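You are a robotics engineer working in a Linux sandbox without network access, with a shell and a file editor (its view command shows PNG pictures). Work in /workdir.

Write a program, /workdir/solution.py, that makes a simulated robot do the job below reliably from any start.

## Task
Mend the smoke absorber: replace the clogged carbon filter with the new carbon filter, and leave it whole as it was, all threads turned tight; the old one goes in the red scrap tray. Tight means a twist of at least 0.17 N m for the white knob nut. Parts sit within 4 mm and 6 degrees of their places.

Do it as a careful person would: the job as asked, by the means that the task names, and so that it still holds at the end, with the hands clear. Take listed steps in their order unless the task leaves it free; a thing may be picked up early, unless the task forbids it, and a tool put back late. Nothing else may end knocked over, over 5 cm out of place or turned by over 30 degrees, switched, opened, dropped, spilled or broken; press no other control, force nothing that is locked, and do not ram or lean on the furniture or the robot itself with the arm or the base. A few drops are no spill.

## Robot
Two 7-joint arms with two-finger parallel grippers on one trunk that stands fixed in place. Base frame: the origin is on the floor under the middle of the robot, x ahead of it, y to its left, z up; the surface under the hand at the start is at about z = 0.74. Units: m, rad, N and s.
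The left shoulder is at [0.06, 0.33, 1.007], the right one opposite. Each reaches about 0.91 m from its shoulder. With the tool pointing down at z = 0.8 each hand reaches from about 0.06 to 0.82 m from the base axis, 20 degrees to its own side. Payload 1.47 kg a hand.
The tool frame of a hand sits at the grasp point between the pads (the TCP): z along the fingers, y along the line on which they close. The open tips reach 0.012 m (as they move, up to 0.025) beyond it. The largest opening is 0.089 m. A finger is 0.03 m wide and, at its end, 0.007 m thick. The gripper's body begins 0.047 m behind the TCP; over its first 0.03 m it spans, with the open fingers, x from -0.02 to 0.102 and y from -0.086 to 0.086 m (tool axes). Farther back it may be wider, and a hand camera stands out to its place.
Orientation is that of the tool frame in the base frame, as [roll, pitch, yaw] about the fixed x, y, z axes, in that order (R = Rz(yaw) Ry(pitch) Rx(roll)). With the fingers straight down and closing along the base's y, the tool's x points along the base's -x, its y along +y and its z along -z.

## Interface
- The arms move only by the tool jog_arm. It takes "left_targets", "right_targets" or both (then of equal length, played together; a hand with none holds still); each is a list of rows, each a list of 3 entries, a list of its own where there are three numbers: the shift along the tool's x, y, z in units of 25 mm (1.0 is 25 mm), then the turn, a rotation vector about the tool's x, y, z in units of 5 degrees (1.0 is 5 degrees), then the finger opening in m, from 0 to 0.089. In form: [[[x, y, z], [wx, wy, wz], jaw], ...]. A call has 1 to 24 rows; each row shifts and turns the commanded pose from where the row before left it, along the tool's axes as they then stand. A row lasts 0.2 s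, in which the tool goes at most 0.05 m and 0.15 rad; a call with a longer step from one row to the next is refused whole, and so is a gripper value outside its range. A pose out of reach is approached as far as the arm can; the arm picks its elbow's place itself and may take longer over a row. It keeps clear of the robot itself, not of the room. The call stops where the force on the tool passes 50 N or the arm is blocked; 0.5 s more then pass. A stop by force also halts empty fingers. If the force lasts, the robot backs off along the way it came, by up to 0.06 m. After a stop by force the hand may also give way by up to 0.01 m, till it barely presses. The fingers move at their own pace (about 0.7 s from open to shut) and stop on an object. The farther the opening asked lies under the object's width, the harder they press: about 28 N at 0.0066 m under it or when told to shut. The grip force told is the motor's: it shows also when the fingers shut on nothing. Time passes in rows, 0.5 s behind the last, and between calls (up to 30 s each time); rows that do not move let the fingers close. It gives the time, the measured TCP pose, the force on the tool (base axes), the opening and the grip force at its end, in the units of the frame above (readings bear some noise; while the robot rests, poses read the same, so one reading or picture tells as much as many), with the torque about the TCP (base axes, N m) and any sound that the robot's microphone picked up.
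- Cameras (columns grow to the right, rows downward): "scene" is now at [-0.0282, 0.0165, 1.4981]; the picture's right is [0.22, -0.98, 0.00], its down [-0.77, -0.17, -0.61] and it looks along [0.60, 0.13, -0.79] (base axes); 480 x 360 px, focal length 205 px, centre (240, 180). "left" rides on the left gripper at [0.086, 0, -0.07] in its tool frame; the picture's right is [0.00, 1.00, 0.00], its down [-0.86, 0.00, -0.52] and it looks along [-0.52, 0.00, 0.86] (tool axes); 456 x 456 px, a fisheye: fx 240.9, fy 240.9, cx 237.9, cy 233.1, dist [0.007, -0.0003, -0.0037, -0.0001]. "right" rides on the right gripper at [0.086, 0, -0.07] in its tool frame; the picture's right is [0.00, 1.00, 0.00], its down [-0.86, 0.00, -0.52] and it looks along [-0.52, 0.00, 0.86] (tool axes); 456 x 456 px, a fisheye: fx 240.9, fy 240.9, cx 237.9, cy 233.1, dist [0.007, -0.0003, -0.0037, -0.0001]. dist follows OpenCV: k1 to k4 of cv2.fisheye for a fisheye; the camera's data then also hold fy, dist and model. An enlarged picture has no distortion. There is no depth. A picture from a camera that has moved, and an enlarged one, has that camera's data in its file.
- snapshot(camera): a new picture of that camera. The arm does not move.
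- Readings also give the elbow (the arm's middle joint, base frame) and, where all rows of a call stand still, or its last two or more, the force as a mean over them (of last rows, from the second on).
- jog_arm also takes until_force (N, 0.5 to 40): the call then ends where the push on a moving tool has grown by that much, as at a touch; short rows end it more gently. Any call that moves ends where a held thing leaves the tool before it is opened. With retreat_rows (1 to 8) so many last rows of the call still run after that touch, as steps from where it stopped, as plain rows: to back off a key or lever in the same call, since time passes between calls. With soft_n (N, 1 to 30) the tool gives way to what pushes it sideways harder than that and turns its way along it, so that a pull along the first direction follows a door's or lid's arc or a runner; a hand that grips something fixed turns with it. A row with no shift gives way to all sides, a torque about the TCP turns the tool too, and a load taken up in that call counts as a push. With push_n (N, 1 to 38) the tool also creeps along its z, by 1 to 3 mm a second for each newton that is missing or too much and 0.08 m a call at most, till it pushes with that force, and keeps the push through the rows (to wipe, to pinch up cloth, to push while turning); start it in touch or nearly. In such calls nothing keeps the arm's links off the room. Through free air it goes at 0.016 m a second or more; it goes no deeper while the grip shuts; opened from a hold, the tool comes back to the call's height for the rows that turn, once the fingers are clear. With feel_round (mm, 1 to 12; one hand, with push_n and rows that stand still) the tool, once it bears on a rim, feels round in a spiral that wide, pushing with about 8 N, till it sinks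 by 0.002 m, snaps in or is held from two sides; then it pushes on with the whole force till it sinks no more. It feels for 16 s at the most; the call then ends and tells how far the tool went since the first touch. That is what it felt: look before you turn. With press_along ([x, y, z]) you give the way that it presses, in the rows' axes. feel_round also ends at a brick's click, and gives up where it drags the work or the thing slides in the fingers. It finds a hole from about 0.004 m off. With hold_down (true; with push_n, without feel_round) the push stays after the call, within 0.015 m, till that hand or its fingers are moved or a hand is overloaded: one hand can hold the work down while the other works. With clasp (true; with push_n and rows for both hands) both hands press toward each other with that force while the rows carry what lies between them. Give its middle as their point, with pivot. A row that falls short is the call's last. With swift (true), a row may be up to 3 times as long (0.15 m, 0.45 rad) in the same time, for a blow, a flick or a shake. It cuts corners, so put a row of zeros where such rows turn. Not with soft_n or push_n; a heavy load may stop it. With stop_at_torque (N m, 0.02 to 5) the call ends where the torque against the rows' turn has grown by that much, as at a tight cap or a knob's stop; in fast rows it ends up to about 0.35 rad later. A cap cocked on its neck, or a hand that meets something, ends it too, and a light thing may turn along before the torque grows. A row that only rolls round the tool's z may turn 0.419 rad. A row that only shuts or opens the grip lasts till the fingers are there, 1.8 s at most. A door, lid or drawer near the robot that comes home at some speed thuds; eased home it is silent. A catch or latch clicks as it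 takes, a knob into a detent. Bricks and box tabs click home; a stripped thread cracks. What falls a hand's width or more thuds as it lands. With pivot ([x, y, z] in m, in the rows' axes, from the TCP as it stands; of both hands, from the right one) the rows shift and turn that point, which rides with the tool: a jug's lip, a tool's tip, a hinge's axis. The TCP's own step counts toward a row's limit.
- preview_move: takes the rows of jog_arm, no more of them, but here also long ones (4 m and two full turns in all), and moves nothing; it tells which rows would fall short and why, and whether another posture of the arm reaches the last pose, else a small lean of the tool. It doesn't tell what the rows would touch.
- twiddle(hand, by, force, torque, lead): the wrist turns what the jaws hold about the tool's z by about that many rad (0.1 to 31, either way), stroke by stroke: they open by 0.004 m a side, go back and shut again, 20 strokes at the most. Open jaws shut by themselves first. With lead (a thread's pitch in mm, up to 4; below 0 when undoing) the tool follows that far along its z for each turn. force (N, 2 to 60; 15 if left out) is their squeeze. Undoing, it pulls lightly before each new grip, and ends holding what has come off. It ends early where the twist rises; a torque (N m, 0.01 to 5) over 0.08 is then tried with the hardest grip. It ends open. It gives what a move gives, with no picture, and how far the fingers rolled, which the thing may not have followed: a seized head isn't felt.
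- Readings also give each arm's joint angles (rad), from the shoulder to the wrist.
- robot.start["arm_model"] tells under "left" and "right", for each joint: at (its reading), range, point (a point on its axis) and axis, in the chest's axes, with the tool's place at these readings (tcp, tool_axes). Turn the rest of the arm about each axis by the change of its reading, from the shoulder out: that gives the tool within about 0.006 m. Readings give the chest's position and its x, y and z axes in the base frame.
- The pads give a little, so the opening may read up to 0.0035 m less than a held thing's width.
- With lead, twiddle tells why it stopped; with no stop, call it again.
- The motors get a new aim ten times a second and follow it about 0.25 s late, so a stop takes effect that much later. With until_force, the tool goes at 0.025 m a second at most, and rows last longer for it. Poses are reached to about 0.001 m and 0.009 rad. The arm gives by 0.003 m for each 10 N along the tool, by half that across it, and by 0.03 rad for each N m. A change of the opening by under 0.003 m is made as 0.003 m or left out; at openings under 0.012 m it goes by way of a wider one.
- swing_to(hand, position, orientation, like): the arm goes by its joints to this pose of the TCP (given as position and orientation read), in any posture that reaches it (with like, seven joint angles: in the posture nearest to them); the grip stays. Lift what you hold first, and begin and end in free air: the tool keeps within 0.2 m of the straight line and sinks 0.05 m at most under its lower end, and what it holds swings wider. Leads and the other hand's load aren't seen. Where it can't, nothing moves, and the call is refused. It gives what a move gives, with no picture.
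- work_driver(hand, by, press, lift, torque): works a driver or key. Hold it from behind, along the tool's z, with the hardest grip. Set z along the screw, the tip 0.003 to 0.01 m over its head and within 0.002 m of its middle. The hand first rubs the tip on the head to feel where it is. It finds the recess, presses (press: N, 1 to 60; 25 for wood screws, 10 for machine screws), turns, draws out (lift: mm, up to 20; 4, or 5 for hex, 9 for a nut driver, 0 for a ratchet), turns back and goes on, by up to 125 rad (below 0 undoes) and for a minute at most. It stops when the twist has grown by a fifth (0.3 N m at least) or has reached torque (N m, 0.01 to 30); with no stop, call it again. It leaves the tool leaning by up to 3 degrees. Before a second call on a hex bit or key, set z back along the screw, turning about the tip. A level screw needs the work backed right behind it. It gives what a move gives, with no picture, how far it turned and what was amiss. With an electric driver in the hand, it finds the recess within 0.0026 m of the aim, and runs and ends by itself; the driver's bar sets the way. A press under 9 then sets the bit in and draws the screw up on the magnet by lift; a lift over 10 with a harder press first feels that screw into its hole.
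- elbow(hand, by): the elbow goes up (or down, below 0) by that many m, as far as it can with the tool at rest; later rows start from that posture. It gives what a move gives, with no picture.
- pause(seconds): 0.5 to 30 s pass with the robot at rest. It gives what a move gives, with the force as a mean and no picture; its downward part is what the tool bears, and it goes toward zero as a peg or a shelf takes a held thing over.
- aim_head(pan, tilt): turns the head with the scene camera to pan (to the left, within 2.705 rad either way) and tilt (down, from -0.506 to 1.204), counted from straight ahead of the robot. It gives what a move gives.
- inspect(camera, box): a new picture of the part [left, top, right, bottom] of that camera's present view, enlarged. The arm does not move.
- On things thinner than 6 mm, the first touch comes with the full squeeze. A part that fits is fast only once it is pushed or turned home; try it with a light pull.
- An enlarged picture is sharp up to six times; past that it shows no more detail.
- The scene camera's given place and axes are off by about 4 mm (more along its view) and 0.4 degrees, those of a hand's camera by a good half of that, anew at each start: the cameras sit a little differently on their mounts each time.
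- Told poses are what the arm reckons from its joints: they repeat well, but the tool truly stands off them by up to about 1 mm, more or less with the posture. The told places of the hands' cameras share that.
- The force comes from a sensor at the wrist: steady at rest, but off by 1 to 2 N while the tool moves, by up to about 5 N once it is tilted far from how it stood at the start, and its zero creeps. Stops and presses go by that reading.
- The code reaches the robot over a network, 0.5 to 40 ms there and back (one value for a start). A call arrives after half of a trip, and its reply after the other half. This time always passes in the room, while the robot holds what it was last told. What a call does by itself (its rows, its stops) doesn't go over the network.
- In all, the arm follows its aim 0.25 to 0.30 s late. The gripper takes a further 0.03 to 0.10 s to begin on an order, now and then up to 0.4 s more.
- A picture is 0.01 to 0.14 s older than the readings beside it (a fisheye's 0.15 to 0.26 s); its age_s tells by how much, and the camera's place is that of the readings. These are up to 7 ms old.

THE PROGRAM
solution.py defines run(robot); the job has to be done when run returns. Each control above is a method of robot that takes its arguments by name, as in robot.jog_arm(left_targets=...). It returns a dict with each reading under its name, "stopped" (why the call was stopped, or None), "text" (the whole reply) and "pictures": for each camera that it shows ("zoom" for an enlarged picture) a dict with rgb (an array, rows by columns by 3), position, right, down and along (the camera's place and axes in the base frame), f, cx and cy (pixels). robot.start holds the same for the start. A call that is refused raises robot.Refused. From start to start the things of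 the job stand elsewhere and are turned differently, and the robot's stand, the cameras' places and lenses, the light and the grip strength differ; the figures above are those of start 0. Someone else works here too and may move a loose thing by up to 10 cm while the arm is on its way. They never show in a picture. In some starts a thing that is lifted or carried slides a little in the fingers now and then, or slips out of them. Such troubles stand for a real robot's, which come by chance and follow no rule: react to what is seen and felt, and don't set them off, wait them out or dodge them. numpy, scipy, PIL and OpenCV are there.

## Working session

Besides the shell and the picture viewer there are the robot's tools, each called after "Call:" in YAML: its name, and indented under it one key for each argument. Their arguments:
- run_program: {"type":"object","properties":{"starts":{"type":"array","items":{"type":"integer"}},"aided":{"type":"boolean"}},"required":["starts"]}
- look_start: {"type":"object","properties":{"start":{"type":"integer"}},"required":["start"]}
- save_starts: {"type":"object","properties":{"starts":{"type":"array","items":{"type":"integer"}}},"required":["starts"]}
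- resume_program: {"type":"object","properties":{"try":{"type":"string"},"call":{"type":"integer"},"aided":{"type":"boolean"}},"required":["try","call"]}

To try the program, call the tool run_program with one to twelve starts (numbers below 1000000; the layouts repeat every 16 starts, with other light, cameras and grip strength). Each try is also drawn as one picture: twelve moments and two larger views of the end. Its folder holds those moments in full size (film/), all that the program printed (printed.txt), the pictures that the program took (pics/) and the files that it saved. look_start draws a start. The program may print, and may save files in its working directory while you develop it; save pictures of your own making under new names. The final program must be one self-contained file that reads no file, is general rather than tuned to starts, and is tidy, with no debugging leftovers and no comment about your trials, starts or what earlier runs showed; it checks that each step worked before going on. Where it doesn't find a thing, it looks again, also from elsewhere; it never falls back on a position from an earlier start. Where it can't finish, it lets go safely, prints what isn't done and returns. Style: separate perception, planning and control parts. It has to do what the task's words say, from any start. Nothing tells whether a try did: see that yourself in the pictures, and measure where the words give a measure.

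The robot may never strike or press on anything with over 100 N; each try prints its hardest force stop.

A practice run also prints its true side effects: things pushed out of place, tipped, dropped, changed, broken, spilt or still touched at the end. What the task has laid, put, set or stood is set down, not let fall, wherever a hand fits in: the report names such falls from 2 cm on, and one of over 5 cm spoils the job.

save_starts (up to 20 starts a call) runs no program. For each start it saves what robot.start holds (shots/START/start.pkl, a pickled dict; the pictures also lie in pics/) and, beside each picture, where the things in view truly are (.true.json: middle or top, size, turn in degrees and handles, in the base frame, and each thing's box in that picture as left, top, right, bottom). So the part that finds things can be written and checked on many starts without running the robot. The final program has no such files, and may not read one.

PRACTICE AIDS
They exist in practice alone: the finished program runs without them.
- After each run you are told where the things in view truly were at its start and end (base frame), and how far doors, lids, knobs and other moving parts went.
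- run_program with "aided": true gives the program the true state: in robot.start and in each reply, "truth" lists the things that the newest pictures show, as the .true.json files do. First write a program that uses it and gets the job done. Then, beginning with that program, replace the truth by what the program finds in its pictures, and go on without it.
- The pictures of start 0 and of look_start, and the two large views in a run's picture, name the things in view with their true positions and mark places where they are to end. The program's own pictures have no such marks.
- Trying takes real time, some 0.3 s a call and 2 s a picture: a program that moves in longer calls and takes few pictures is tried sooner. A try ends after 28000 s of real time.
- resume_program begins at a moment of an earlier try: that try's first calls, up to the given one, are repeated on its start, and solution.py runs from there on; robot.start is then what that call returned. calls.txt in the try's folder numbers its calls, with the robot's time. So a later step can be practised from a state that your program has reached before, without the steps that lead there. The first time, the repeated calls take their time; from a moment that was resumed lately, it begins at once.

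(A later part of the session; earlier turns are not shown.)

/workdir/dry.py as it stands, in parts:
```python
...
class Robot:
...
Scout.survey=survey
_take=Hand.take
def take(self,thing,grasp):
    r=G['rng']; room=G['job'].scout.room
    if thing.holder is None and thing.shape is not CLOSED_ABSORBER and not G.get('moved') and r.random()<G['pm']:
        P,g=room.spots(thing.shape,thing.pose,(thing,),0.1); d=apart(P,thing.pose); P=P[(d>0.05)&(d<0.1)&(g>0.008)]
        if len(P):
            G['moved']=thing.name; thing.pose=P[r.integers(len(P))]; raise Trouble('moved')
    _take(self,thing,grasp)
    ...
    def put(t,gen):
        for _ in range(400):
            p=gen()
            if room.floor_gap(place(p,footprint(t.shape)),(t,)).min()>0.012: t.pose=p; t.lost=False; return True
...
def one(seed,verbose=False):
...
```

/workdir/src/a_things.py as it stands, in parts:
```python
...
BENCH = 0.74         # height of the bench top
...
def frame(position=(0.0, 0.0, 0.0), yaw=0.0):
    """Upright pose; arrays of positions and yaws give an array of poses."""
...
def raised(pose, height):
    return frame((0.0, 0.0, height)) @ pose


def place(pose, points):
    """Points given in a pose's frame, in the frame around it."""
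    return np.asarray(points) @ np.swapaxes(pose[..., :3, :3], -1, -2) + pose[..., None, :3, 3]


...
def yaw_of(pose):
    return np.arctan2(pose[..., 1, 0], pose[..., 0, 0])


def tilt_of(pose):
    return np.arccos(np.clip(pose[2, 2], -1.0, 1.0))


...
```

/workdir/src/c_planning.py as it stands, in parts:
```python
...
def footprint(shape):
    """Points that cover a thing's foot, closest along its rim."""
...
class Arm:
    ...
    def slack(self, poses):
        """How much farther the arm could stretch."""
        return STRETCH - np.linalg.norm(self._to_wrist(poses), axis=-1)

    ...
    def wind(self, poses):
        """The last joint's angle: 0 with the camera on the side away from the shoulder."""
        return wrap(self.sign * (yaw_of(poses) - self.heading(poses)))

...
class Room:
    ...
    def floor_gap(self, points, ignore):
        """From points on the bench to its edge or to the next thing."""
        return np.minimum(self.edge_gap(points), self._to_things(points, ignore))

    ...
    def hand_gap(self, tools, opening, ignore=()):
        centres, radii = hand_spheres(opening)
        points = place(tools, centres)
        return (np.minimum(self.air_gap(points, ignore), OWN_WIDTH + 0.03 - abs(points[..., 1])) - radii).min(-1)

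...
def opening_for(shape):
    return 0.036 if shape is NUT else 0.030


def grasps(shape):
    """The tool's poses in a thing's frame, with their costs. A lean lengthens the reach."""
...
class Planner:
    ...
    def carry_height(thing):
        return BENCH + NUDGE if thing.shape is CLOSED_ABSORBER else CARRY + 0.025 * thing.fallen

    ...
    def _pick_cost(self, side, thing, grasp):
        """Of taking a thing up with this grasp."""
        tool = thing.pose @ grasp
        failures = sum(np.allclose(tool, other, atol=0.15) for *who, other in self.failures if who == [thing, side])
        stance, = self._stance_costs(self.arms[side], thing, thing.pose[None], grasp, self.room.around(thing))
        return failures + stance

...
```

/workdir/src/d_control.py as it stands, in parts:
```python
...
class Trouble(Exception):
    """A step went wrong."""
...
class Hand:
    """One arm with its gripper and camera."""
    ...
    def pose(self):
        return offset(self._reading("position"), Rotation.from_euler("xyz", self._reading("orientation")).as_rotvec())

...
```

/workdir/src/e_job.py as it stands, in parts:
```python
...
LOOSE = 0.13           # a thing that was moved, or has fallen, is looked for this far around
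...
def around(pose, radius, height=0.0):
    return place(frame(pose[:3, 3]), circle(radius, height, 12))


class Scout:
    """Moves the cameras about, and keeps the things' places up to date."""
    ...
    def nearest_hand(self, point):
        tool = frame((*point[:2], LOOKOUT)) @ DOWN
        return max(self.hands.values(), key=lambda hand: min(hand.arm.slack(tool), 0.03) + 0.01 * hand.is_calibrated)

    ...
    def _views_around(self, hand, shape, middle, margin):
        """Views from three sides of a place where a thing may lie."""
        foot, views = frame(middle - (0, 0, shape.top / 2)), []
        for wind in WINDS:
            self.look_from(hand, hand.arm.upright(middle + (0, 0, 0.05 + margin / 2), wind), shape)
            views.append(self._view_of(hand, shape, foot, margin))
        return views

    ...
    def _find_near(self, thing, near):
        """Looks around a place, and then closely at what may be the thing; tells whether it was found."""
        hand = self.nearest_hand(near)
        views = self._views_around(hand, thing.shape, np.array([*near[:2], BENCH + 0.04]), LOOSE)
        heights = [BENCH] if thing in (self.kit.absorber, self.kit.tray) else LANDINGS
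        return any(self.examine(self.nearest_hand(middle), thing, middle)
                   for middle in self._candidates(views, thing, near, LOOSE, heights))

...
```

```bash
cd /workdir && sed -n 331,600p src/e_job.py; cat src/d_control.py
```

```text
        borne = hand.feel(raised(target, -0.012), 10.0 if hand.load is self.kit.absorber else TOUCH)
        if snug and hand.pose[2, 3] - target[2, 3] > snug:
            borne = hand.feel(raised(target, -0.012), PUSH)
        return borne and hand.pose[2, 3] - target[2, 3] < (snug or 0.007)

    def deliver(self, hand, goals):
        """Sets the load down at one of its goals, and looks whether it lies there."""
        thing = hand.load
        for _ in range(3):
            goal = self.line_up(hand, goals)
            if self.lower(hand, goal, 0.003 if goals.holder is self.kit.absorber else None):
                break
            self.lift(hand)
        else:
            if goals.holder:
                goals.holder.lost = True
            raise Trouble(f"the {thing.name} does not come down at its place")
        hand.let_go()
        self.kit.put(thing, goal, goals.holder)
        self.scout.locate(self.withdraw(hand), thing, np.linalg.inv(hand.hold))

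    def _lay_down(self, hand):
        """Lets a fallen nut go on the bench, as near to upright as its grasp allows."""
        nut = hand.load
        goal = self._onward(hand, self.planner.landings(nut, np.linalg.inv(hand.hold))).goal
        self.scout.go(hand, self._over(hand, goal))
        if not self.lower(hand, goal):
            raise Trouble(f"the {nut.name} does not come down on the bench")
        hand.let_go()
        nut.lost = True
        self.withdraw(hand)

    def withdraw(self, hand):
        """Takes an empty hand up and off whatever is between its fingers."""
        if hand.aim[2, 3] < CLEAR - 0.003:
            if hand.gap > max(hand.jaw + 0.002, 0.003):
                hand.set_jaw(min(hand.gap + 0.012, FULLY_OPEN))
            hand.glide(raised(hand.aim, CLEAR - hand.aim[2, 3]))
        return hand

    def free_hands(self):
        """Gets the hands empty and clear: a load goes back where it came from, or else onto the bench."""
        for hand in self.hands.values():
            if hand.load:
                origin, self.origin = self.origin, None
                hand.set_jaw(SHUT)
                self.lift(hand)
                if hand.load.fallen and hand.load.shape is NUT:
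                    self._lay_down(hand)
                else:
                    self.deliver(hand, origin or self.planner.spots_for(hand.load))
            self.withdraw(hand)

    def give_up(self):
        """Leaves the hands empty; a load that has no other place is set down on what is under it."""
        with suppress(Trouble):
            self.free_hands()
        for hand in self.hands.values():
            with suppress(Trouble):
                if hand.load:
                    hand.feel(raised(hand.aim, BENCH - 0.005 - hand.load_pose[2, 3]))
                    hand.let_go()
                self.withdraw(hand)


class Job:
    def __init__(self, robot):
        rig = Rig(robot)
        self.kit = Kit()
        self.hands = {side: Hand(rig, side) for side in SIDES}
        self.scout = Scout(rig, self.hands, self.kit)
        self.handler = Handler(self.scout)
        self.home = None   # where the absorber stood

    @property
    def planner(self):
        return self.scout.planner

    def steps(self):
        kit, (first, second), move = self.kit, self.kit.nuts, self.handler.move
        return [("find the things", self.get_ready),
                ("bring the absorber within reach", self.bring_within_reach),
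                ("take the first nut off", lambda: self.take_off(first)),
                ("take the second nut off", lambda: self.take_off(second)),
                ("lay the grille aside", lambda: move(kit.grille, self.planner.spots_for(kit.grille))),
                ("put the clogged filter in the tray", lambda: move(kit.old_filter, tray_goals(kit.tray))),
                ("fit the new filter", lambda: move(kit.new_filter, filter_goals(kit.absorber))),
                ("fit the grille", lambda: move(kit.grille, grille_goals(kit.absorber))),
                ("screw the first nut tight", lambda: self.screw_on(first)),
                ("screw the second nut tight", lambda: self.screw_on(second)),
                ("put the absorber back", self.put_back),
                ("take the hands away", self.scout.park)]

    def attempt(self, step):
        """Does a step; after a trouble it tidies up and begins the step anew."""
        troubles = []
        while True:
            try:
                self.handler.free_hands()
                self.scout.find_lost()
                self.handler.right_nuts()
                return step()
            except Trouble as trouble:
                troubles.append(str(trouble))
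                if len(troubles) == TRIES or troubles.count(troubles[-1]) == SAME_TRIES:
                    raise

    # ---- the absorber's place ----

    def get_ready(self):
        for hand in self.hands.values():
            hand.swing(first_route(hand.arm, hand.joints))
        self.scout.survey()

    def bring_within_reach(self):
        absorber = self.kit.absorber
        self.scout.calibrate(self.scout.nearest_hand(absorber.middle))
        if self.home is None:
            self.home = absorber.pose
        pose = self.planner.work_pose(absorber, self.kit.tray, self.kit.new_filter)
        if pose is None:
            raise Trouble("no place on the bench puts the absorber in reach")
        self.handler.move(absorber, Goals(pose))

    def put_back(self):
        absorber = self.kit.absorber
        moved = apart(self.home, absorber.pose) > 0.01 or abs(wrap(yaw_of(self.home) - yaw_of(absorber.pose))) > 0.1
        if moved and self.planner.transfer(absorber, Goals(self.home)):
            self.handler.move(absorber, Goals(self.home))

    # ---- nuts ----

    def wrench(self, nut):
        """The hand that suits turning this nut."""
        stud = self.kit.stud(nut)[None]
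        costs = {hand: self.planner.wrench_costs(side, stud)[0] for side, hand in self.hands.items()}
        if not np.isfinite(min(costs.values())):
            raise Trouble(f"the {nut.name} is out of reach")
        return min(costs, key=costs.get)

    def reach_for(self, nut, wind):
        """Brings the open fingers around a nut on its stud, with the wrist wound to this angle."""
        hand = self.wrench(nut)
        grasp = frame((0, 0, TIP_GAP + FINGERTIP)) @ DOWN
        upright = hand.arm.upright((nut.pose @ grasp)[:3, 3])
        self.scout.locate(hand, nut, np.linalg.inv(nut.pose) @ upright)
        hand.jaw = opening_for(NUT)
        hand.wind_to(wind)
        nut.pose = frame(nut.pose[:3, 3], yaw_of(hand.aim) + np.pi)
        self.handler.reach(hand, nut, grasp)
        return hand, grasp

    def rise_of(self, nut):
        return nut.pose[2, 3] - BENCH - NUT_SEAT

    def unscrew(self, nut):
        """Turns a nut off its stud; gives the hand that then holds it."""
        hand, grasp = self.reach_for(nut, STROKE / 2)
        for _ in range(16):
            hand.set_jaw(SHUT if self.rise_of(nut) < PITCH / 2 else LIGHT_GRIP)
            if not hand.grips(NUT):
                raise Trouble(f"the fingers missed the {nut.name}")
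            rise = min(PITCH * STROKE / (2 * np.pi), NUT_TRAVEL - self.rise_of(nut))
            if hand.roll(-STROKE, rise):
                raise Trouble(f"the {nut.name} does not turn")
            nut.pose = raised(nut.pose, rise)
            if self.rise_of(nut) > NUT_TRAVEL - PITCH / 2 and hand.pulls_free():
                hand.take(nut, grasp)
                self.handler.origin = None
                self.handler.lift_off(hand)
                return hand
            hand.set_jaw(opening_for(NUT))
            hand.roll(STROKE)
        raise Trouble(f"the {nut.name} does not come off")

    def take_off(self, nut):
        if nut.holder:
            hand = self.unscrew(nut)
            self.handler.deliver(hand, self.planner.spots_beside_grille(nut, self.kit.grille))
        else:
            self.handler.move(nut, self.planner.spots_beside_grille(nut, self.kit.grille))

    def set_on_stud(self, hand, goal):
        """Lowers the held nut over its stud; where it meets the stud's end, it tries round about."""
        for shift in np.vstack([np.zeros(3), circle(0.0018, 0.0, 6)]):
            if self.handler.lower(hand, frame(shift) @ goal, 0.001):
                return True
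            hand.glide(raised(hand.aim, 0.003))
        return False

    def start_thread(self, nut):
        """Sets a nut on its stud, and turns it until the thread holds it."""
        goals = Goals(self.kit.stud(nut, NUT_TRAVEL) @ frame(yaw=np.radians(np.arange(0, 360, 30))), self.kit.absorber)
        hand = self.handler.fetch(nut, goals, [self.wrench(nut).side])
        height = self.handler.line_up(hand, goals)[2, 3]
        hand.wind_to(-STROKE / 2)
        stud = self.scout.measure_stud(hand, self.kit.stud(nut))
        if not self.set_on_stud(hand, frame((*stud[:2, 3], height), yaw_of(hand.load_pose))):
            raise Trouble(f"the {nut.name} does not go over its stud")
        hand.set_jaw(LIGHT_GRIP)
        hand.roll(STROKE, height - 2.5 * PITCH - (hand.aim @ hand.hold)[2, 3], stop_at_torque=0.2)
        if hand.pulls_free():
            raise Trouble(f"the {nut.name} does not take its thread")
        hand.let_go()
        self.kit.put(nut, self.kit.stud(nut, NUT_TRAVEL - PITCH), self.kit.absorber)
        self.handler.withdraw(hand)

    def screw_on(self, nut):
        if nut.holder is None:
            self.start_thread(nut)
        hand, _ = self.reach_for(nut, -STROKE / 2)
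        for _ in range(14):
            hand.set_jaw(LIGHT_GRIP)
            sink = min(PITCH * STROKE / (2 * np.pi), self.rise_of(nut))
            stiff = hand.roll(STROKE, -sink, stop_at_torque=0.15)
            nut.pose = raised(nut.pose, 0.0 if stiff else -sink)
            hand.set_jaw(opening_for(NUT))
            if (stiff or sink < PITCH / 10) and self.tighten(hand):
                return self.check_seat(hand, nut)
            hand.wind_to(-STROKE / 2)
        raise Trouble(f"the {nut.name} does not get tight")

    @staticmethod
    def tighten(hand):
        """Tells whether the nut takes the torque, and takes it again without turning on. It then gets a last nip."""
        hand.wind_to(-1.0)
        for attempt in range(4):
            turned = hand.tighten(TIGHT, 3.0)
            if turned is None:
                break
            if attempt and turned < 0.15:
                for _ in range(2):
                    hand.tighten(NIP, 1.0)
                return True
        return False

    def check_seat(self, hand, nut):
        """Feels whether a tight nut is down on the grille; one that has jammed higher up is taken off again."""
        seated = frame((*hand.aim[:2, 3], BENCH + NUT_SEAT + NUT.top + FINGERTIP), yaw_of(hand.aim) + np.pi) @ DOWN
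        hand.glide(raised(seated, NUT_TRAVEL + 0.004))
        hand.set_jaw(0.014)
        if not hand.feel(raised(seated, -0.004)):
            raise Trouble(f"the {nut.name} is not on its stud")
        rise = hand.pose[2, 3] - seated[2, 3]
        self.handler.withdraw(hand)
        nut.pose = self.kit.stud(nut, rise if rise > 0.0025 else 0.0)
        if rise > 0.0025:
            self.take_off(nut)
            raise Trouble(f"the {nut.name} has jammed over its seat")


def run(robot):
    job = Job(robot)
    steps = job.steps()
    for done, (_, step) in enumerate(steps):
        try:
            job.attempt(step)
        except Trouble as trouble:
            job.handler.give_up()
            print(f"Stopped, since {trouble}. Not done: {'; '.join(name for name, _ in steps[done:])}.")
            return
    print("The smoke absorber is mended.")


# ======================================================================================
# Control
# ======================================================================================

SHUT = 0.0             # the hardest grip
LIGHT_GRIP = 0.021     # on a nut that runs freely
TOUCH, PUSH = 3.0, 9.0   # N
STROKE = 5.4           # of the wrist, when turning a nut


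class Trouble(Exception):
    """A step went wrong."""


class Rig:
    """The robot's controls with their latest readings."""

    def __init__(self, robot):
        self.robot, self.readings = robot, robot.start

    def call(self, control, **arguments):
        """Runs a control; tells why it was stopped, or None."""
        try:
            self.readings = getattr(self.robot, control)(**arguments)
        except self.robot.Refused as refusal:
            raise Trouble(f"{control} was refused: {refusal}") from refusal
        return self.readings["stopped"]

    def enlarge(self, camera, corners):
        return self.robot.inspect(camera=camera, box=[int(value) for value in corners])["pictures"]["zoom"]

    def scene_picture(self, pan, points):
        """An enlarged picture of the points from the head."""
        self.call("aim_head", pan=pan, tilt=0.88)
        self.call("pause", seconds=0.5)
        whole = View(self.robot.snapshot(camera="scene")["pictures"]["scene"])
        pixels = np.clip(whole.project(np.asarray(points)), 0, np.array(whole.seen.shape[::-1]) - 1)
        return self.enlarge("scene", [*pixels.min(0), *pixels.max(0)])


class Hand:
    """One arm with its gripper and camera."""

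    def __init__(self, rig, side):
        self.rig, self.side = rig, side
        self.arm = Arm(side, rig.readings)
        self.lens = rig.readings["pictures"][side]
        self.camera = np.linalg.inv(self.pose) @ View(self.lens).camera
        self.mount = None      # correction of the camera's told place, once it is measured
        self.aim = self.pose   # the commanded pose
        self.jaw = FULLY_OPEN
        self.load = None       # the thing held
        self.hold = None       # its pose in the tool frame

    def _reading(self, name):
        return np.array(self.rig.readings[f"{self.side}_{name}"])

    @property
    def pose(self):
        return offset(self._reading("position"), Rotation.from_euler("xyz", self._reading("orientation")).as_rotvec())

    @property
    def joints(self):
        return self._reading("joint angles")

    @property
    def gap(self):
        return float(self._reading("finger_gap"))

    @property
    def is_calibrated(self):
        return self.mount is not None

    @property
    def load_pose(self):
        return self.pose @ self.hold

    # ---- moving ----

    def _run(self, control, aim, **arguments):
        """Runs a control that is to end at aim; tells why it was stopped, or None. Watches over the load."""
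        stopped = self.rig.call(control, **arguments)
        miss = np.inf if aim is None else np.linalg.norm(aim[:3, 3] - self.pose[:3, 3])
        self.aim = self.pose if stopped or miss > 0.005 else aim
        if thing := self.load:
            thing.pose = self.load_pose
            if not self.grips(thing.shape):
                self.load, thing.lost = None, True
                raise Trouble(f"the {thing.name} slipped out of the fingers")
        return stopped

    def _rows(self, steps):
        return {f"{self.side}_targets": [[(step[:3, 3] / 0.025).tolist(), (np.degrees(turn_of(step)) / 5).tolist(),
                                          self.jaw] for step in steps]}

    def _trace(self, poses, **options):
        """Jogs through poses, a row for each; tells why it was stopped, or None."""
        poses = np.array(poses)
        poses[:, :3, 3] = poses[:, :3, 3].round(4)   # the rows are taken in tenths of a mm
        for first in range(0, len(poses), 24):
            part = poses[first:first + 24]
            steps = np.linalg.inv(np.concatenate([self.aim[None], part[:-1]])) @ part
            if stopped := self._run("jog_arm", part[-1], **self._rows(steps), **options):
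                return stopped
        return None

    def _line(self, goal, turn, step):
        turn = wrap(yaw_of(goal) - yaw_of(self.aim)) if turn is None else turn
        angle = abs(turn) + np.linalg.norm(turn_of(np.linalg.inv(frame(yaw=turn) @ self.aim) @ goal))
        length = np.linalg.norm(goal[:3, 3] - self.aim[:3, 3])
        return path(self.aim, goal, turn, 1 + int(max(length / step, angle / 0.12)))

    def rest(self):
        self._trace([self.aim])

    def glide(self, goal, turn=None):
        """Goes straight to a pose through free air. Where the elbow would stray, it is first set upright."""
        poses = self._line(goal, turn, 0.02)
        while len(poses):
            joints, count = self.joints, 0
            for pose in poses:
                joints = self.arm.follow(joints, pose)
                if count and (self.arm.width(joints) > OWN_WIDTH or abs(joints[2]) > 1.2):
                    break
                count += 1
            if stopped := self._trace(poses[:count]):
                raise Trouble(f"the {self.side} arm was stopped: {stopped}")
            poses = poses[count:]
            if len(poses):
                self.swing([self.arm.posture(self.aim)])

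    def settle(self, goal):
        """Glides to a pose near by, and corrects what the arm has missed it by."""
        self.glide(goal)
        if apart(self.pose, goal) > 0.0009:
            self.aim = self.pose
            self.glide(goal)

    def feel(self, goal, force=TOUCH):
        """Goes straight to a pose, slowly at the last; tells whether it met something on the way."""
        poses = self._line(goal, None, 0.0025)
        return self._trace(np.concatenate([poses[:-6][::-2][::-1], poses[-6:]]), until_force=force) is not None

    def swing(self, postures):
        """Goes through postures by the joints, in legs short enough to keep to the planned way."""
        for joints in postures:
            change = abs(joints - self.joints)
            legs = 1 + int(max(change[:6].max() / 1.0, change[6] / 2.9))
            for leg in np.linspace(self.joints, joints, legs + 1)[1:]:
                pose = self.arm.forward(leg)[0]
                angles = Rotation.from_matrix(pose[:3, :3]).as_euler("xyz")
                if stopped := self._run("swing_to", pose, hand=self.side, position=pose[:3, 3].tolist(),
                                        orientation=angles.tolist(), like=leg.tolist()):
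                    raise Trouble(f"the {self.side} arm was stopped: {stopped}")

    # ---- turning nuts ----

    def roll(self, angle, rise=0.0, **options):
        """Turns clockwise, seen from above, about the load or the TCP; tells why it was stopped, or None."""
        centre = (self.aim @ self.hold if self.load else self.aim)[:3, 3]
        off_axis = np.linalg.norm((centre - self.aim[:3, 3])[:2]) + 0.02 * tilt_of(self.aim @ DOWN)
        count = 1 + int(abs(angle) / (0.4 if off_axis < 0.0015 else 0.14))   # only a plain roll may go so fast
        return self._trace([frame(centre + (0, 0, part * rise), -part * angle) @ frame(-centre) @ self.aim
                            for part in np.arange(1, count + 1) / count], **options)

    def wind_to(self, angle):
        """Rolls until the wrist has this much of a turn behind it, counted clockwise from its middle."""
        self.roll(angle + self.arm.sign * self.joints[6])

    def pulls_free(self):
        """Tries the held nut with a light pull, and goes back if its thread holds it."""
        start = self.aim
        height = self.pose[2, 3]
        self._trace([raised(start, height + 0.0035 - start[2, 3])] * 3)
        free = self.pose[2, 3] - height > 0.002 and self._reading("mean force")[2] > -3.0
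        if not free:
            self._trace([start])
        return free

    def tighten(self, torque, angle):
        """Turns the nut between the fingers on; tells how far it went until it took the torque, or None."""
        stopped = self._run("twiddle", None, hand=self.side, by=angle, lead=1000 * PITCH, torque=torque)
        self.jaw = self.gap
        return abs(self.rig.readings["fingers rolled"]) if stopped and "torque asked" in stopped else None

    # ---- gripping ----

    def set_jaw(self, opening):
        if opening != self.jaw:
            self.jaw = opening
            self.rest()

    def grips(self, shape):
        return abs(self.gap - shape.grip) < 0.004

    def take(self, thing, grasp):
        """Shuts the fingers on a thing."""
        self.set_jaw(SHUT)
        if not self.grips(thing.shape):
            raise Trouble(f"the fingers missed the {thing.name}")
        self.load, self.hold = thing, np.linalg.inv(grasp)

    def let_go(self):
        shape, self.load = self.load.shape, None
        self.set_jaw(opening_for(shape))

    # ---- looking ----

    def picture(self, points):
        """An enlarged picture that holds the points, taken once the hand has come to rest."""
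        self.rest()
        camera = self.pose @ self.camera
        local = (np.asarray(points) - camera[:3, 3]) @ camera[:3, :3]
        slopes = np.clip(local[:, :2] / np.maximum(local[:, 2:], 1e-3), -1.4, 1.4)
        corners = np.array(list(product(*zip(slopes.min(0), slopes.max(0)))))
        lengths = np.linalg.norm(corners, axis=1, keepdims=True) + 1e-9
        pixels = [self.lens["cx"], self.lens["cy"]] + self.lens["f"] * np.arctan(lengths) * corners / lengths
        inner = np.array([pixels[:2, 0].max(), pixels[::2, 1].max(), pixels[2:, 0].min(), pixels[1::2, 1].min()])
        size = len(self.lens["rgb"]) - 1
        corner = np.clip(inner[:2], 0, size - 40)
        return self.rig.enlarge(self.side, [*corner, *np.clip(inner[2:], corner + 40, size)])

    def view(self, picture, hide_load=True):
        """The picture just taken, without what the hand itself covers."""
        view = View(picture, self.mount)
        inner = self.gap / 2
        for side in (-1, 1):
            for width, outer, back, front in ((0.016, inner + 0.010, 0.0, FINGERTIP),
                                              (0.017, inner + 0.020, -0.025, 0.0),
                                              (0.02, inner + 0.035, -0.06, -0.025)):
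                corners = list(product((-width, width), (side * inner, side * outer), (back, front)))
                view.hide(place(self.pose, corners))
        view.hide(place(self.pose, list(product((-0.04, 0.04), (-0.06, 0.06), (-0.08, -0.05)))))
        if self.load and hide_load:
            view.hide(place(self.load_pose, self.load.shape.outline.corners * (1.02, 1.02, 1.0)))
        return view
```

```bash
cd /workdir && cat dry_a.txt dry_b.txt | awk '{print $4,$5,$6}' | sed 's/w0.*//' | sort | uniq -c | sort -rn | head -20; cat > dry2.py <<'EOF'
import sys
exec(open('dry.py').read().split("if __name__")[0])
for seed in map(int,sys.argv[1:]):
    job=one(seed); kit=job.kit; pl=job.planner
    t=[x for x in kit.things if x.name==G['moved']][0]
    print('  at',t.pose[:3,3],np.degrees(yaw_of(t.pose)).round(), 'abs',kit.absorber.pose[:2,3],np.degrees(yaw_of(kit.absorber.pose)).round(),'floorgap',pl.room.floor_gap(place(t.pose,footprint(t.shape)),(t,)).min().round(3))
    for side,arm in pl.arms.items():
        rows=[]
        for g,c in grasps(t.shape):
            tool=t.pose@g; lifted=raised(tool,pl.carry_height(t)-t.pose[2,3])
            rows.append((arm.slack(tool),arm.slack(lifted),arm.wind(tool),pl.room.hand_gap(tool,opening_for(t.shape),pl.room.around(t)),pl._pick_cost(side,t,g)))
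        rows=np.array(rows); print('  ',side,'slack',rows[:,0].max().round(3),rows[:,1].max().round(3),'gap',rows[:,3].max().round(3),'cost',rows[:,4].min().round(2))
EOF
OMP_NUM_THREADS=1 python dry2.py 10 34 96 106 226 27 37 41 55 67 69 87 93 119 121 125 139 183 197
```

```text
     70 ok 
     21 ok new filter
     17 ok second nut
     17 ok grille 
     13 ok first nut
     10 FAIL fit the
      9 FAIL screw the
10 map 12 FAIL screw the first nut tight: there is no way to move the first nut first nut  w0.415 23s smo[ 0.696 -0.008]65 scr[ 0.476 -0.073]38 new[0.412 0.136]-130
  at [0.605 0.194 0.74 ] -57.0 abs [0.646 0.062] 65.0 floorgap 0.014
   left slack 0.159 0.147 gap 0.001 cost inf
   right slack -0.036 -0.044 gap 0.001 cost inf
34 map 1 FAIL screw the second nut tight: there is no way to move the second nut second nut  w0.449 11s smo[ 0.698 -0.065]22 scr[0.503 0.069]-10 new[0.688 0.105]94
  at [ 0.693 -0.076  0.74 ] 175.0 abs [ 0.588 -0.115] 7.0 floorgap 0.009
   left slack -0.032 -0.04 gap -0.011 cost inf
   right slack 0.038 0.029 gap -0.011 cost inf
96 map 13 FAIL screw the second nut tight: there is no way to move the second nut second nut  w0.415 12s smo[0.686 0.03 ]-1 scr[ 0.435 -0.058]-80 new[0.454 0.121]122
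  at [0.782 0.206 0.74 ] -92.0 abs [0.626 0.04 ] 29.0 floorgap 0.045
   left slack -0.012 -0.021 gap 0.045 cost inf
   right slack -0.179 -0.186 gap 0.045 cost inf
106 map 8 FAIL fit the new filter: there is no way to move the new filter new filter  w0.415 12s smo[ 0.624 -0.102]-5 scr[0.641 0.1  ]50 new[0.789 0.2  ]138
  at [0.889 0.2   0.74 ] 138.0 abs [ 0.624 -0.112] -5.0 floorgap 0.025
   left slack -0.015 -0.017 gap 0.075 cost inf
   right slack -0.236 -0.24 gap 0.075 cost inf
226 map 14 FAIL screw the second nut tight: there is no way to move the second nut second nut  w0.449 8s smo[ 0.675 -0.107]-6 scr[0.704 0.093]53 new[0.509 0.059]85
  at [ 0.8   -0.185  0.74 ] 174.0 abs [ 0.595 -0.107] -6.0 floorgap 0.015
   left slack -0.181 -0.188 gap 0.088 cost inf
   right slack -0.034 -0.042 gap 0.088 cost inf
27 map 0 FAIL screw the first nut tight: there is no way to move the first nut first nut  w0.429 16s smo[0.704 0.105]-70 scr[0.413 0.221]-134 new[0.522 0.091]142
  at [0.601 0.306 0.74 ] -34.0 abs [0.664 0.185] -55.0 floorgap 0.011
   left slack 0.179 0.166 gap -0.004 cost inf
   right slack -0.115 -0.123 gap -0.004 cost inf
37 map 2 FAIL screw the second nut tight: there is no way to move the second nut second nut  w0.415 14s smo[ 0.649 -0.   ]69 scr[ 0.439 -0.077]178 new[0.462 0.118]-156
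  at [0.776 0.16  0.74 ] -93.0 abs [ 0.649 -0.   ] 69.0 floorgap 0.05
   left slack -0.016 -0.024 gap 0.041 cost inf
   right slack -0.147 -0.155 gap 0.041 cost inf
41 map 10 FAIL fit the grille: there is no way to move the grille grille  w0.415 12s smo[ 0.696 -0.032]2 scr[ 0.436 -0.088]-23 new[0.515 0.067]171
  at [0.846 0.138 0.74 ] -58.0 abs [ 0.676 -0.072] -58.0 floorgap 0.038
   left slack -0.004 -0.006 gap 0.097 cost inf
   right slack -0.195 -0.203 gap 0.097 cost inf
55 map 15 FAIL fit the grille: there is no way to move the grille grille  w0.415 14s smo[ 0.698 -0.072]-39 scr[ 0.449 -0.033]104 new[0.537 0.139]73
  at [0.798 0.168 0.74 ] -84.0 abs [ 0.678 -0.072] -69.0 floorgap 0.01
   left slack -0.004 -0.009 gap 0.086 cost inf
   right slack -0.118 -0.121 gap 0.086 cost inf
67 map 12 FAIL fit the grille: there is no way to move the grille grille  w0.415 9s smo[0.631 0.019]-29 scr[ 0.446 -0.079]-118 new[0.47  0.086]-118
  at [0.831 0.049 0.74 ] -59.0 abs [ 0.641 -0.001] -59.0 floorgap 0.026
   left slack -0.007 -0.008 gap 0.062 cost inf
   right slack -0.137 -0.143 gap 0.062 cost inf
69 map 0 FAIL screw the first nut tight: there is no way to move the first nut first nut  w0.417 21s smo[0.667 0.128]34 scr[0.408 0.222]-33 new[0.466 0.011]-77
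  at [0.578 0.062 0.74 ] 175.0 abs [0.667 0.128] 49.0 floorgap 0.01
   left slack 0.137 0.126 gap -0.01 cost inf
   right slack 0.071 0.061 gap -0.01 cost inf
87 map 9 FAIL fit the grille: there is no way to move the grille grille  w0.415 9s smo[ 0.691 -0.087]-3 scr[0.541 0.129]-72 new[ 0.514 -0.115]14
  at [0.841 0.053 0.74 ] -63.0 abs [ 0.681 -0.077] -63.0 floorgap 0.03
   left slack -0.02 -0.022 gap 0.075 cost inf
   right slack -0.15 -0.157 gap 0.075 cost inf
93 map 15 FAIL fit the grille: there is no way to move the grille grille  w0.415 11s smo[0.669 0.002]-9 scr[ 0.458 -0.042]102 new[0.519 0.144]-168
  at [0.889 0.132 0.74 ] -54.0 abs [ 0.659 -0.008] -69.0 floorgap 0.036
   left slack -0.04 -0.042 gap 0.095 cost inf
   right slack -0.223 -0.227 gap 0.095 cost inf
119 map 6 FAIL fit the grille: there is no way to move the grille grille  w0.403 10s smo[0.686 0.114]-51 scr[ 0.525 -0.071]-63 new[0.366 0.052]172
  at [ 0.826 -0.026  0.74 ] -51.0 abs [0.636 0.114] -51.0 floorgap 0.054
   left slack -0.014 -0.014 gap 0.106 cost inf
   right slack -0.075 -0.079 gap 0.106 cost inf
121 map 4 FAIL fit the grille: there is no way to move the grille grille  w0.415 10s smo[0.647 0.116]12 scr[ 0.695 -0.076]104 new[ 0.499 -0.104]-169
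  at [0.877 0.156 0.74 ] 12.0 abs [0.607 0.096] 12.0 floorgap 0.035
   left slack -0.003 -0.003 gap 0.05 cost inf
   right slack -0.114 -0.113 gap 0.05 cost inf
125 map 7 FAIL fit the grille: there is no way to move the grille grille  w0.415 14s smo[ 0.664 -0.019]-46 scr[ 0.414 -0.094]-177 new[0.396 0.151]103
  at [0.854 0.131 0.74 ] -61.0 abs [ 0.654 -0.029] -61.0 floorgap 0.035
   left slack -0.017 -0.019 gap 0.097 cost inf
   right slack -0.199 -0.206 gap 0.097 cost inf
139 map 7 FAIL screw the second nut tight: there is no way to move the second nut second nut  w0.415 10s smo[ 0.709 -0.087]-32 scr[0.479 0.102]-175 new[0.681 0.145]-169
  at [ 0.793 -0.106  0.74 ] 128.0 abs [ 0.639 -0.077] -32.0 floorgap 0.047
   left slack -0.133 -0.14 gap 0.03 cost inf
   right slack -0.046 -0.054 gap 0.03 cost inf
183 map 15 FAIL fit the grille: there is no way to move the grille grille  w0.415 13s smo[0.701 0.073]-60 scr[0.498 0.143]165 new[ 0.49  -0.042]16
  at [ 0.891 -0.067  0.74 ] -165.0 abs [0.671 0.083] -105.0 floorgap 0.033
   left slack -0.108 -0.109 gap 0.099 cost inf
   right slack -0.029 -0.028 gap 0.099 cost inf
197 map 14 FAIL screw the first nut tight: there is no way to move the first nut first nut  w0.415 18s smo[0.691 0.108]10 scr[ 0.52  -0.044]-149 new[0.44  0.147]58
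  at [0.633 0.179 0.74 ] -53.0 abs [0.671 0.088] 40.0 floorgap 0.011
   left slack 0.127 0.116 gap -0.003 cost inf
   right slack -0.047 -0.055 gap -0.003 cost inf
```

```bash
cd /workdir && cat src/z_debug.py; ls runs | wc -l; grep -l -E "has been moved|not at its place" runs/*/log.txt | wc -l; grep -h -E "has been moved|not at its place" runs/*/log.txt | sed 's/^[0-9. ]*//' | cut -c1-80 | sed 's/[0-9]//g' | sort | uniq -c
```

```text
# ---- development hooks (not part of the final program) ----
import pickle, time, traceback, zlib
np.set_printoptions(precision=2, suppress=True, linewidth=200)
_f = open('log.txt', 'a')
D = dict(job=None, truth=[], n=0, pics=[], width=0, t0=time.time())
def log(*a):
    _f.write(' '.join(map(str, a)) + '\n'); _f.flush()
TRUE = {'smoke absorber': 'smoke absorber', 'scrap tray': 'scrap tray', 'new filter': 'new carbon filter',
        'clogged filter': 'clogged carbon filter', 'grille': 'absorber grille', 'first nut': 'white knob nut', 'second nut': 'white knob nut'}
def true_of(name, near):
    c = [t for t in D['truth'] if t['name'] == TRUE.get(name) and 'centre' in t]
    return min(c, key=lambda t: np.linalg.norm(np.array(t['centre']) - near[:3, 3])) if c else None
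def versus(thing, pose):
    t = true_of(thing.name, pose)
    if not t: return ''
    mid = place(pose, [[0, 0, thing.shape.height / 2]])[0]
    return f"err{(np.array(t['centre'])[:2] - mid[:2]) * 1e3} dz{(t['foot_top_z'][0] - pose[2, 3]) * 1e3:.1f} yaw{np.degrees(wrap(np.radians(t['yaw']) - yaw_of(pose), np.pi)):.0f} tilt{t['tilt']}"
LAST = {}
def in_hand(h):
    t = true_of(h.load.name, h.load_pose)
    if not t: return ''
    return f"rel{(np.linalg.inv(h.pose) @ [*t['centre'], 1])[:3] * 1e3}"
def watch(truth):
    held = [TRUE.get(h.load.name) for h in D['job'].hands.values() if h.load]
    if 'smoke absorber' in held: LAST.clear(); return
    for t in truth or []:
        if 'centre' not in t or t['name'] not in list(TRUE.values()) + ['leaflet']: continue
        c = np.array(t['centre']); old = LAST.setdefault(t['name'], [])
        if t['name'] in held: old.clear(); continue
        d = [np.linalg.norm(c - o) for o in old]
        if len(old) == (2 if 'nut' in t['name'] else 1) and min(d) > 0.006: log('EVENT', t['name'], 'moved', old[int(np.argmin(d))] * 1e3, '->', c * 1e3, 'tilt', t['tilt'])
        if d and (min(d) < 0.02 or len(old) == (2 if 'nut' in t['name'] else 1)): old[int(np.argmin(d))] = c
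        else: old.append(c)
_call = Rig.call
def call(self, control, **a):
    D['n'] += 1
    stopped = _call(self, control, **a); r = self.readings; D['truth'] = r.get('truth', D['truth'])
    side = a.get('hand') or ('left' if 'left_targets' in a else 'right')
    h = D['job'].hands[side]; rows = a.get(side + '_targets', [])
    extra = [l[:150] for l in r['text'].split('\n') if l and not l.startswith(('left_', 'right_', 'chest', 'head', 'time_s', 'stopped in', 'left joints allow', 'right joints allow', 'stops so far'))]
    opts = {k: v for k, v in a.items() if k in ('until_force', 'stop_at_torque', 'push_n', 'feel_round')}
    like = f" dq{abs(np.array(a['like']) - h.joints).max():.2f}" if 'like' in a else ''
    watch(r.get('truth'))
    log(f"  {D['n']} {r['time_s']} {control[:5]} {side[0]} n{len(rows)}{opts or ''}{like} p{h.pose[:3, 3] * 1e3} q3/7 {h.joints[[2, 6]]} w{h.arm.width(h.joints):.3f} F{np.array(r[side + '_force'])} T{r[side + '_ft_torque'][2]} gap{h.gap * 1e3:.1f}",
        ('HELD ' + versus(h.load, h.load_pose) + ' ' + in_hand(h)) if h.load else '', (stopped or '')[:200], extra or '')
    return stopped
Rig.call = call
_enlarge = Rig.enlarge
def enlarge(self, camera, corners):
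    D['n'] += 1
    z = self.robot.inspect(camera=camera, box=[int(v) for v in corners]); D['truth'] = z.get('truth', D['truth']); pic = z['pictures']['zoom']; watch(z.get('truth'))
    j = D['job']; h = j.hands.get(camera)
    D['pics'].append(dict(n=D['n'], camera=camera, pic=pic, truth=z.get('truth'), who=[f.name for f in traceback.extract_stack()[-6:-1] if f.name != 'wrapped'],
                          things={t.name: t.pose for t in j.kit.things}, tool=h and h.pose, mount=h and h.mount, gap=h and h.gap, hold=h and h.hold, load=h and h.load and h.load.name))
    log('  picture', len(D['pics']) - 1, camera)
    return pic
Rig.enlarge = enlarge
_fit = fit_outline
def fit_outline(views, shape, guess, *a):
    f = _fit(views, shape, guess, *a); d = np.linalg.inv(guess) @ f.pose
    if any(x.name == 'find_fallen' for x in traceback.extract_stack()[-4:]): D.setdefault('fits', []).append((f.support * f.count, f.support, f.count)); return f
    log(f"    fit {[k for k, v in globals().items() if v is shape][0]} sup{f.support:.2f} n{f.count} d{d[:3, 3] * 1e3}{np.degrees(turn_of(d))}", f"mount{f.mount[:3, 3] * 1e3}{np.degrees(turn_of(f.mount))}" if len(views) > 1 else '')
    return f
_find_fallen = find_fallen
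def find_fallen(views, shape, *a):
    D['fits'] = [(0, 0, 0)]; p = _find_fallen(views, shape, *a)
    log(f"    fallen {[k for k, v in globals().items() if v is shape][0]} {p is not None} sup/n {np.array(max(D['fits'])[1:])}")
    return p
_search = search
def search(view, shape, guess, radius, *a):
    r = _search(view, shape, guess, radius, *a)
    if any(x.name == 'find_fallen' for x in traceback.extract_stack()[-5:]): return r
    log(f"    search {[k for k, v in globals().items() if v is shape][0]} r{radius} {np.array([s for s, _ in r])} d{(r[0][1] - guess)[:2, 3] * 1e3}")
    return r
def trace(cls, name):
    fn = getattr(cls, name)
    def wrapped(self, *a, **k):
        names = [x.name if isinstance(x, Thing) else x.side for x in a if isinstance(x, (Thing, Hand))]
        if name != 'sight': log(name.upper(), *names)
        try:
            r = fn(self, *a, **k)
        except Trouble as t:
            if not hasattr(t, 'logged'): t.logged = True; log('TROUBLE in', name, t)
            raise
        if name == 'sight': log('SIGHT', *names, r is not None, 'fallen' * a[1].fallen, versus(a[1], a[1].pose), f"mytilt{np.degrees(tilt_of(a[1].pose)):.0f}")
        if name == 'examine': log('EXAMINED', *names, r, versus(a[1], a[1].pose), f"mytilt{np.degrees(tilt_of(a[1].pose)):.0f}", a[2] * 1e3)
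        if name == 'check_hold': log('HOLD', versus(a[0].load, a[0].load_pose), f'slid{r * 1e3:.1f}')
        if name == 'lower': log('LOWERED', r, f'over{(a[0].load_pose[2, 3] - a[1][2, 3]) * 1e3:.1f}', a[0].load.name, a[2:])
        return r
    setattr(cls, name, wrapped)
for _c, _names in ((Scout, 'survey sight locate check_hold measure_stud _find_near examine'), (Handler, 'move _pick reach line_up lower deliver give_up lift_off _lay_down'),
                   (Job, 'get_ready bring_within_reach put_back unscrew take_off start_thread screw_on check_seat reach_for')):
    for _n in _names.split(): trace(_c, _n)
_attempt = Job.attempt
_find_lost = Scout.find_lost
def find_lost(self):
    try: _find_lost(self)
    except Trouble as t:
        log('TROUBLE in find_lost', t); raise
Scout.find_lost = find_lost
_init = Job.__init__
def init(self, robot):
    D['job'] = self; _init(self, robot)
Job.__init__ = init
_run = run
def run(robot):
    try:
        _run(robot)
    except Exception:
        log(traceback.format_exc()); print(traceback.format_exc()[-400:])
    finally:
        log('END real', round(time.time() - D['t0']))
        pickle.dump(D['pics'], open('shots.pkl', 'wb'))
102
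17
      1 TROUBLE in bring_within_reach the smoke absorber has been moved
     17 TROUBLE in bring_within_reach the smoke absorber is not at its place
      6 TROUBLE in locate the clogged filter has been moved
      1 TROUBLE in locate the first nut has been moved
     11 TROUBLE in locate the first nut is not at its place
      1 TROUBLE in locate the grille has been moved
      1 TROUBLE in locate the new filter has been moved
      1 TROUBLE in locate the new filter is not at its place
      3 TROUBLE in locate the second nut is not at its place
      8 TROUBLE in locate the smoke absorber is not at its place
```

```bash
cd /workdir && grep EVENT runs/0{0[3-9],1,2}*/log.txt | grep -v -E "tilt ([1-9][0-9]|[0-9]{3})" | python -c "
import sys,re,numpy as np
for l in sys.stdin:
    m=re.findall(r'\[([^\]]*)\]',l)
    a,b=(np.array(x.split(),float) for x in m[:2])
    if abs(a[2]-b[2])<2 and np.linalg.norm(a-b)>20: print(l.split('/')[1], l.split('EVENT')[1].split('moved')[0], a[:2].round(),b[:2].round(),'d',np.linalg.norm(a-b).round(),'dr',(np.linalg.norm(b[:2])-np.linalg.norm(a[:2])).round())
"
```

```text
012_start0  smoke absorber  [649. 169.] [708. 219.] d 77.0 dr 70.0
012_start0  absorber grille  [645. 165.] [704. 214.] d 77.0 dr 70.0
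012_start0  clogged carbon filter  [648. 168.] [706. 216.] d 75.0 dr 69.0
012_start3  new carbon filter  [454. -64.] [433. -15.] d 53.0 dr -25.0
013_start10  new carbon filter  [674. 138.] [733. 164.] d 64.0 dr 63.0
017_start2  white knob nut  [594. 117.] [669.  81.] d 83.0 dr 68.0
019_start32  white knob nut  [744. 269.] [778. 334.] d 73.0 dr 56.0
019_start35  white knob nut  [436.  99.] [450. 183.] d 85.0 dr 39.0
020_start44  white knob nut  [587. -23.] [ 587. -104.] d 81.0 dr 9.0
025_start60  absorber grille  [432. -97.] [367. -99.] d 65.0 dr -63.0
```

```bash
cd /workdir && grep -n -B8 -A3 -m1 "EVENT smoke" runs/012_start0/log.txt | cut -c1-170; echo; grep -n -B12 -A6 "EVENT absorber grille" runs/025_start60/log.txt | cut -c1-170; echo; grep -n -B6 -A40 "EVENT white" runs/019_start32/log.txt | grep -v -E "^[0-9]+-  [0-9]|picture|search|fit " | cut -c1-170
```

```text
201-  98 150.5 jog_a l n1 p[683.9 229.7 875.7] q3/7 [0.01 0.65] w0.380 F[ 0.3 -0.2  0.1] T0.0 gap35.6   
202-  99 152.1 jog_a l n5{'until_force': 3.0} p[683.7 229.5 864.6] q3/7 [0.01 0.65] w0.380 F[ 0.3 -0.1  0.1] T0.01 gap35.6   
203-  100 154.2 jog_a l n8{'until_force': 3.0} p[684.4 229.4 843.5] q3/7 [0.01 0.65] w0.379 F[ 0.5  0.  -0.1] T0.01 gap35.6   
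204-  101 155.2 jog_a l n1 p[684.6 229.1 843.8] q3/7 [0.01 0.65] w0.379 F[ 1.3 -1.   0.1] T-0.01 gap24.8   
205-LIFT left
206-  102 156.4 jog_a l n8{'until_force': 7.0} p[683.6 230.7 844.7] q3/7 [0.01 0.65] w0.380 F[ 0.8  1.7 -4.2] T0.03 gap24.8 HELD err[-0.81 -0.73] dz-1.2 yaw1 tilt0 stoppe
207-TROUBLE in lift the second nut is caught
208-LIFT left
209:EVENT smoke absorber moved [644. 166. 783.] -> [649. 169. 794.] tilt 8
210-EVENT absorber grille moved [644. 166. 822.] -> [645. 165. 833.] tilt 8
211-EVENT clogged carbon filter moved [644. 166. 793.] -> [648. 168. 804.] tilt 8
212-  103 158.6 jog_a l n8{'until_force': 7.0} p[683.6 228.8 866.3] q3/7 [0.01 0.65] w0.379 F[-1.3 -1.3 -8.7] T-0.01 gap25.2 HELD err[-0.73  0.05] dz-3.8 yaw1 tilt8  

362-_PICK grille
363-LOCATE right grille
364-  214 363.1 swing r n0 dq0.01 p[532.8  21.5 893.6] q3/7 [0.13 0.59] w0.251 F[-0.4  0.5  0.4] T0.0 gap88.8   
365-  215 364.6 swing r n0 dq0.05 p[432.2 -96.6 874.6] q3/7 [0.05 0.48] w0.319 F[-0.6  0.7  0.5] T0.01 gap88.8   
366-  216 365.4 jog_a r n1 p[432.4 -96.4 874.9] q3/7 [0.05 0.48] w0.318 F[-0.6  0.6  0.6] T0.01 gap88.8   
367-  picture 28 right
368-    search GRILLE r0.07 [0.9  0.21 0.21] d[ 0.   -2.08]
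369-    fit GRILLE sup1.00 n89 d[-0.52  0.52  0.06][-0.    0.    0.15] 
370-SIGHT right grille True  err[0.38 0.96] dz0.0 yaw-0 tilt0 mytilt0
371-REACH right grille
372-  218 366.7 jog_a r n1 p[432.4 -96.3 874.8] q3/7 [0.05 0.48] w0.318 F[-0.6  0.7  0.6] T0.02 gap29.7   
373-  219 367.5 jog_a r n1 p[431.5 -98.6 870.1] q3/7 [0.05 0.48] w0.318 F[-0.4  0.7  0.5] T0.0 gap29.7   
374:EVENT absorber grille moved [432. -97. 752.] -> [367. -99. 752.] tilt 0
375-  220 372.7 jog_a r n23{'until_force': 3.0} p[431.9 -98.  771.4] q3/7 [0.05 0.5 ] w0.287 F[-0.7  0.7  0.4] T0.0 gap29.7   
376-  221 373.6 jog_a r n1 p[431.9 -98.  771.8] q3/7 [0.05 0.5 ] w0.287 F[-0.4  0.7  0.4] T0.01 gap0.0   
377-TROUBLE in _pick the fingers missed the grille
378-  222 375.4 jog_a r n6 p[431.4 -98.6 875.4] q3/7 [0.06 0.48] w0.320 F[-0.8  0.6  0.5] T0.0 gap0.0   
379-MOVE grille
380-_PICK grille

462-SIGHT left second nut True  err[-0.25  0.7 ] dz0.0 yaw48 tilt0 mytilt0
463-REACH left second nut
466:EVENT white knob nut moved [744. 269. 747.] -> [778. 334. 747.] tilt 0
469-TROUBLE in _pick the fingers missed the second nut
471-SCREW_ON second nut
472-START_THREAD second nut
473-_PICK second nut
474-LOCATE left second nut
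483-SIGHT left second nut False  err[33.75 65.7 ] dz0.0 yaw46 tilt0 mytilt0
484-TROUBLE in locate the second nut is not at its place
485-_FIND_NEAR second nut
501-EXAMINE left second nut
```

```bash
cd /workdir && cat ed.py && rm -rf src_v3 && cp -r src src_v3 && python - <<'EOF'
s=open('dry.py').read()
s=s.replace("""thing.pose=P[r.integers(len(P))]; raise Trouble('moved')""","""thing.pose=P[r.integers(len(P))]; thing.lost=True; raise Trouble('moved')""")
s=s.replace("""_take=Hand.take""","""def _find_near(s,t,near):
    s._views_around(s.nearest_hand(near),t.shape,np.array([*near[:2],BENCH+0.04]),LOOSE)
    p=t.pose
    if tilt_of(p)<0.6: p=frame((*p[:2,3],BENCH),yaw_of(p))
    s.kit.put(t,p,fallen=True); return True
Scout._find_near=_find_near; Scout._view_of=lambda *a,**k:None
Scout.examine=lambda s,h,t,m:(s._views_around(h,t.shape,m,0.025),True)[1]
_take=Hand.take""")
s=s.replace("pm=0.2)","pm=float(os.environ.get('PM',0.2)))")
open('dry.py','w').write(s)
EOF
OMP_NUM_THREADS=1 python -c "
exec(open('dry.py').read().split('if __name__')[0])
for s in (10,34,96,226,27,37,69,139,197): one(s)
" | cut -c1-130
```

```text
A,B,C,D,J,Z=['/workdir/src/%s.py'%n for n in 'a_things b_perception c_planning d_control e_job z_debug'.split()]
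def sub(f,a,b,n=1):
    s=open(f).read(); assert a in s,(f,a); open(f,'w').write(s.replace(a,b,n))
def cut(f,a,b,new=''):
    s=open(f).read(); i=s.index(a); j=s.index(b,i); open(f,'w').write(s[:i]+new+s[j:])
10 map 12 ok first nut  w0.415 9s 
34 map 1 FAIL screw the second nut tight: there is no way to move the second nut second nut  w0.449 7s smo[ 0.698 -0.065]22 scr[0.
96 map 13 ok second nut  w0.415 9s 
226 map 14 ok second nut  w0.449 6s 
27 map 0 FAIL screw the first nut tight: there is no way to move the first nut first nut  w0.429 8s smo[0.704 0.105]-70 scr[0.413 
37 map 2 ok second nut  w0.415 9s 
69 map 0 ok first nut  w0.417 9s 
139 map 7 ok second nut  w0.415 10s 
197 map 14 ok first nut  w0.415 7s 
```

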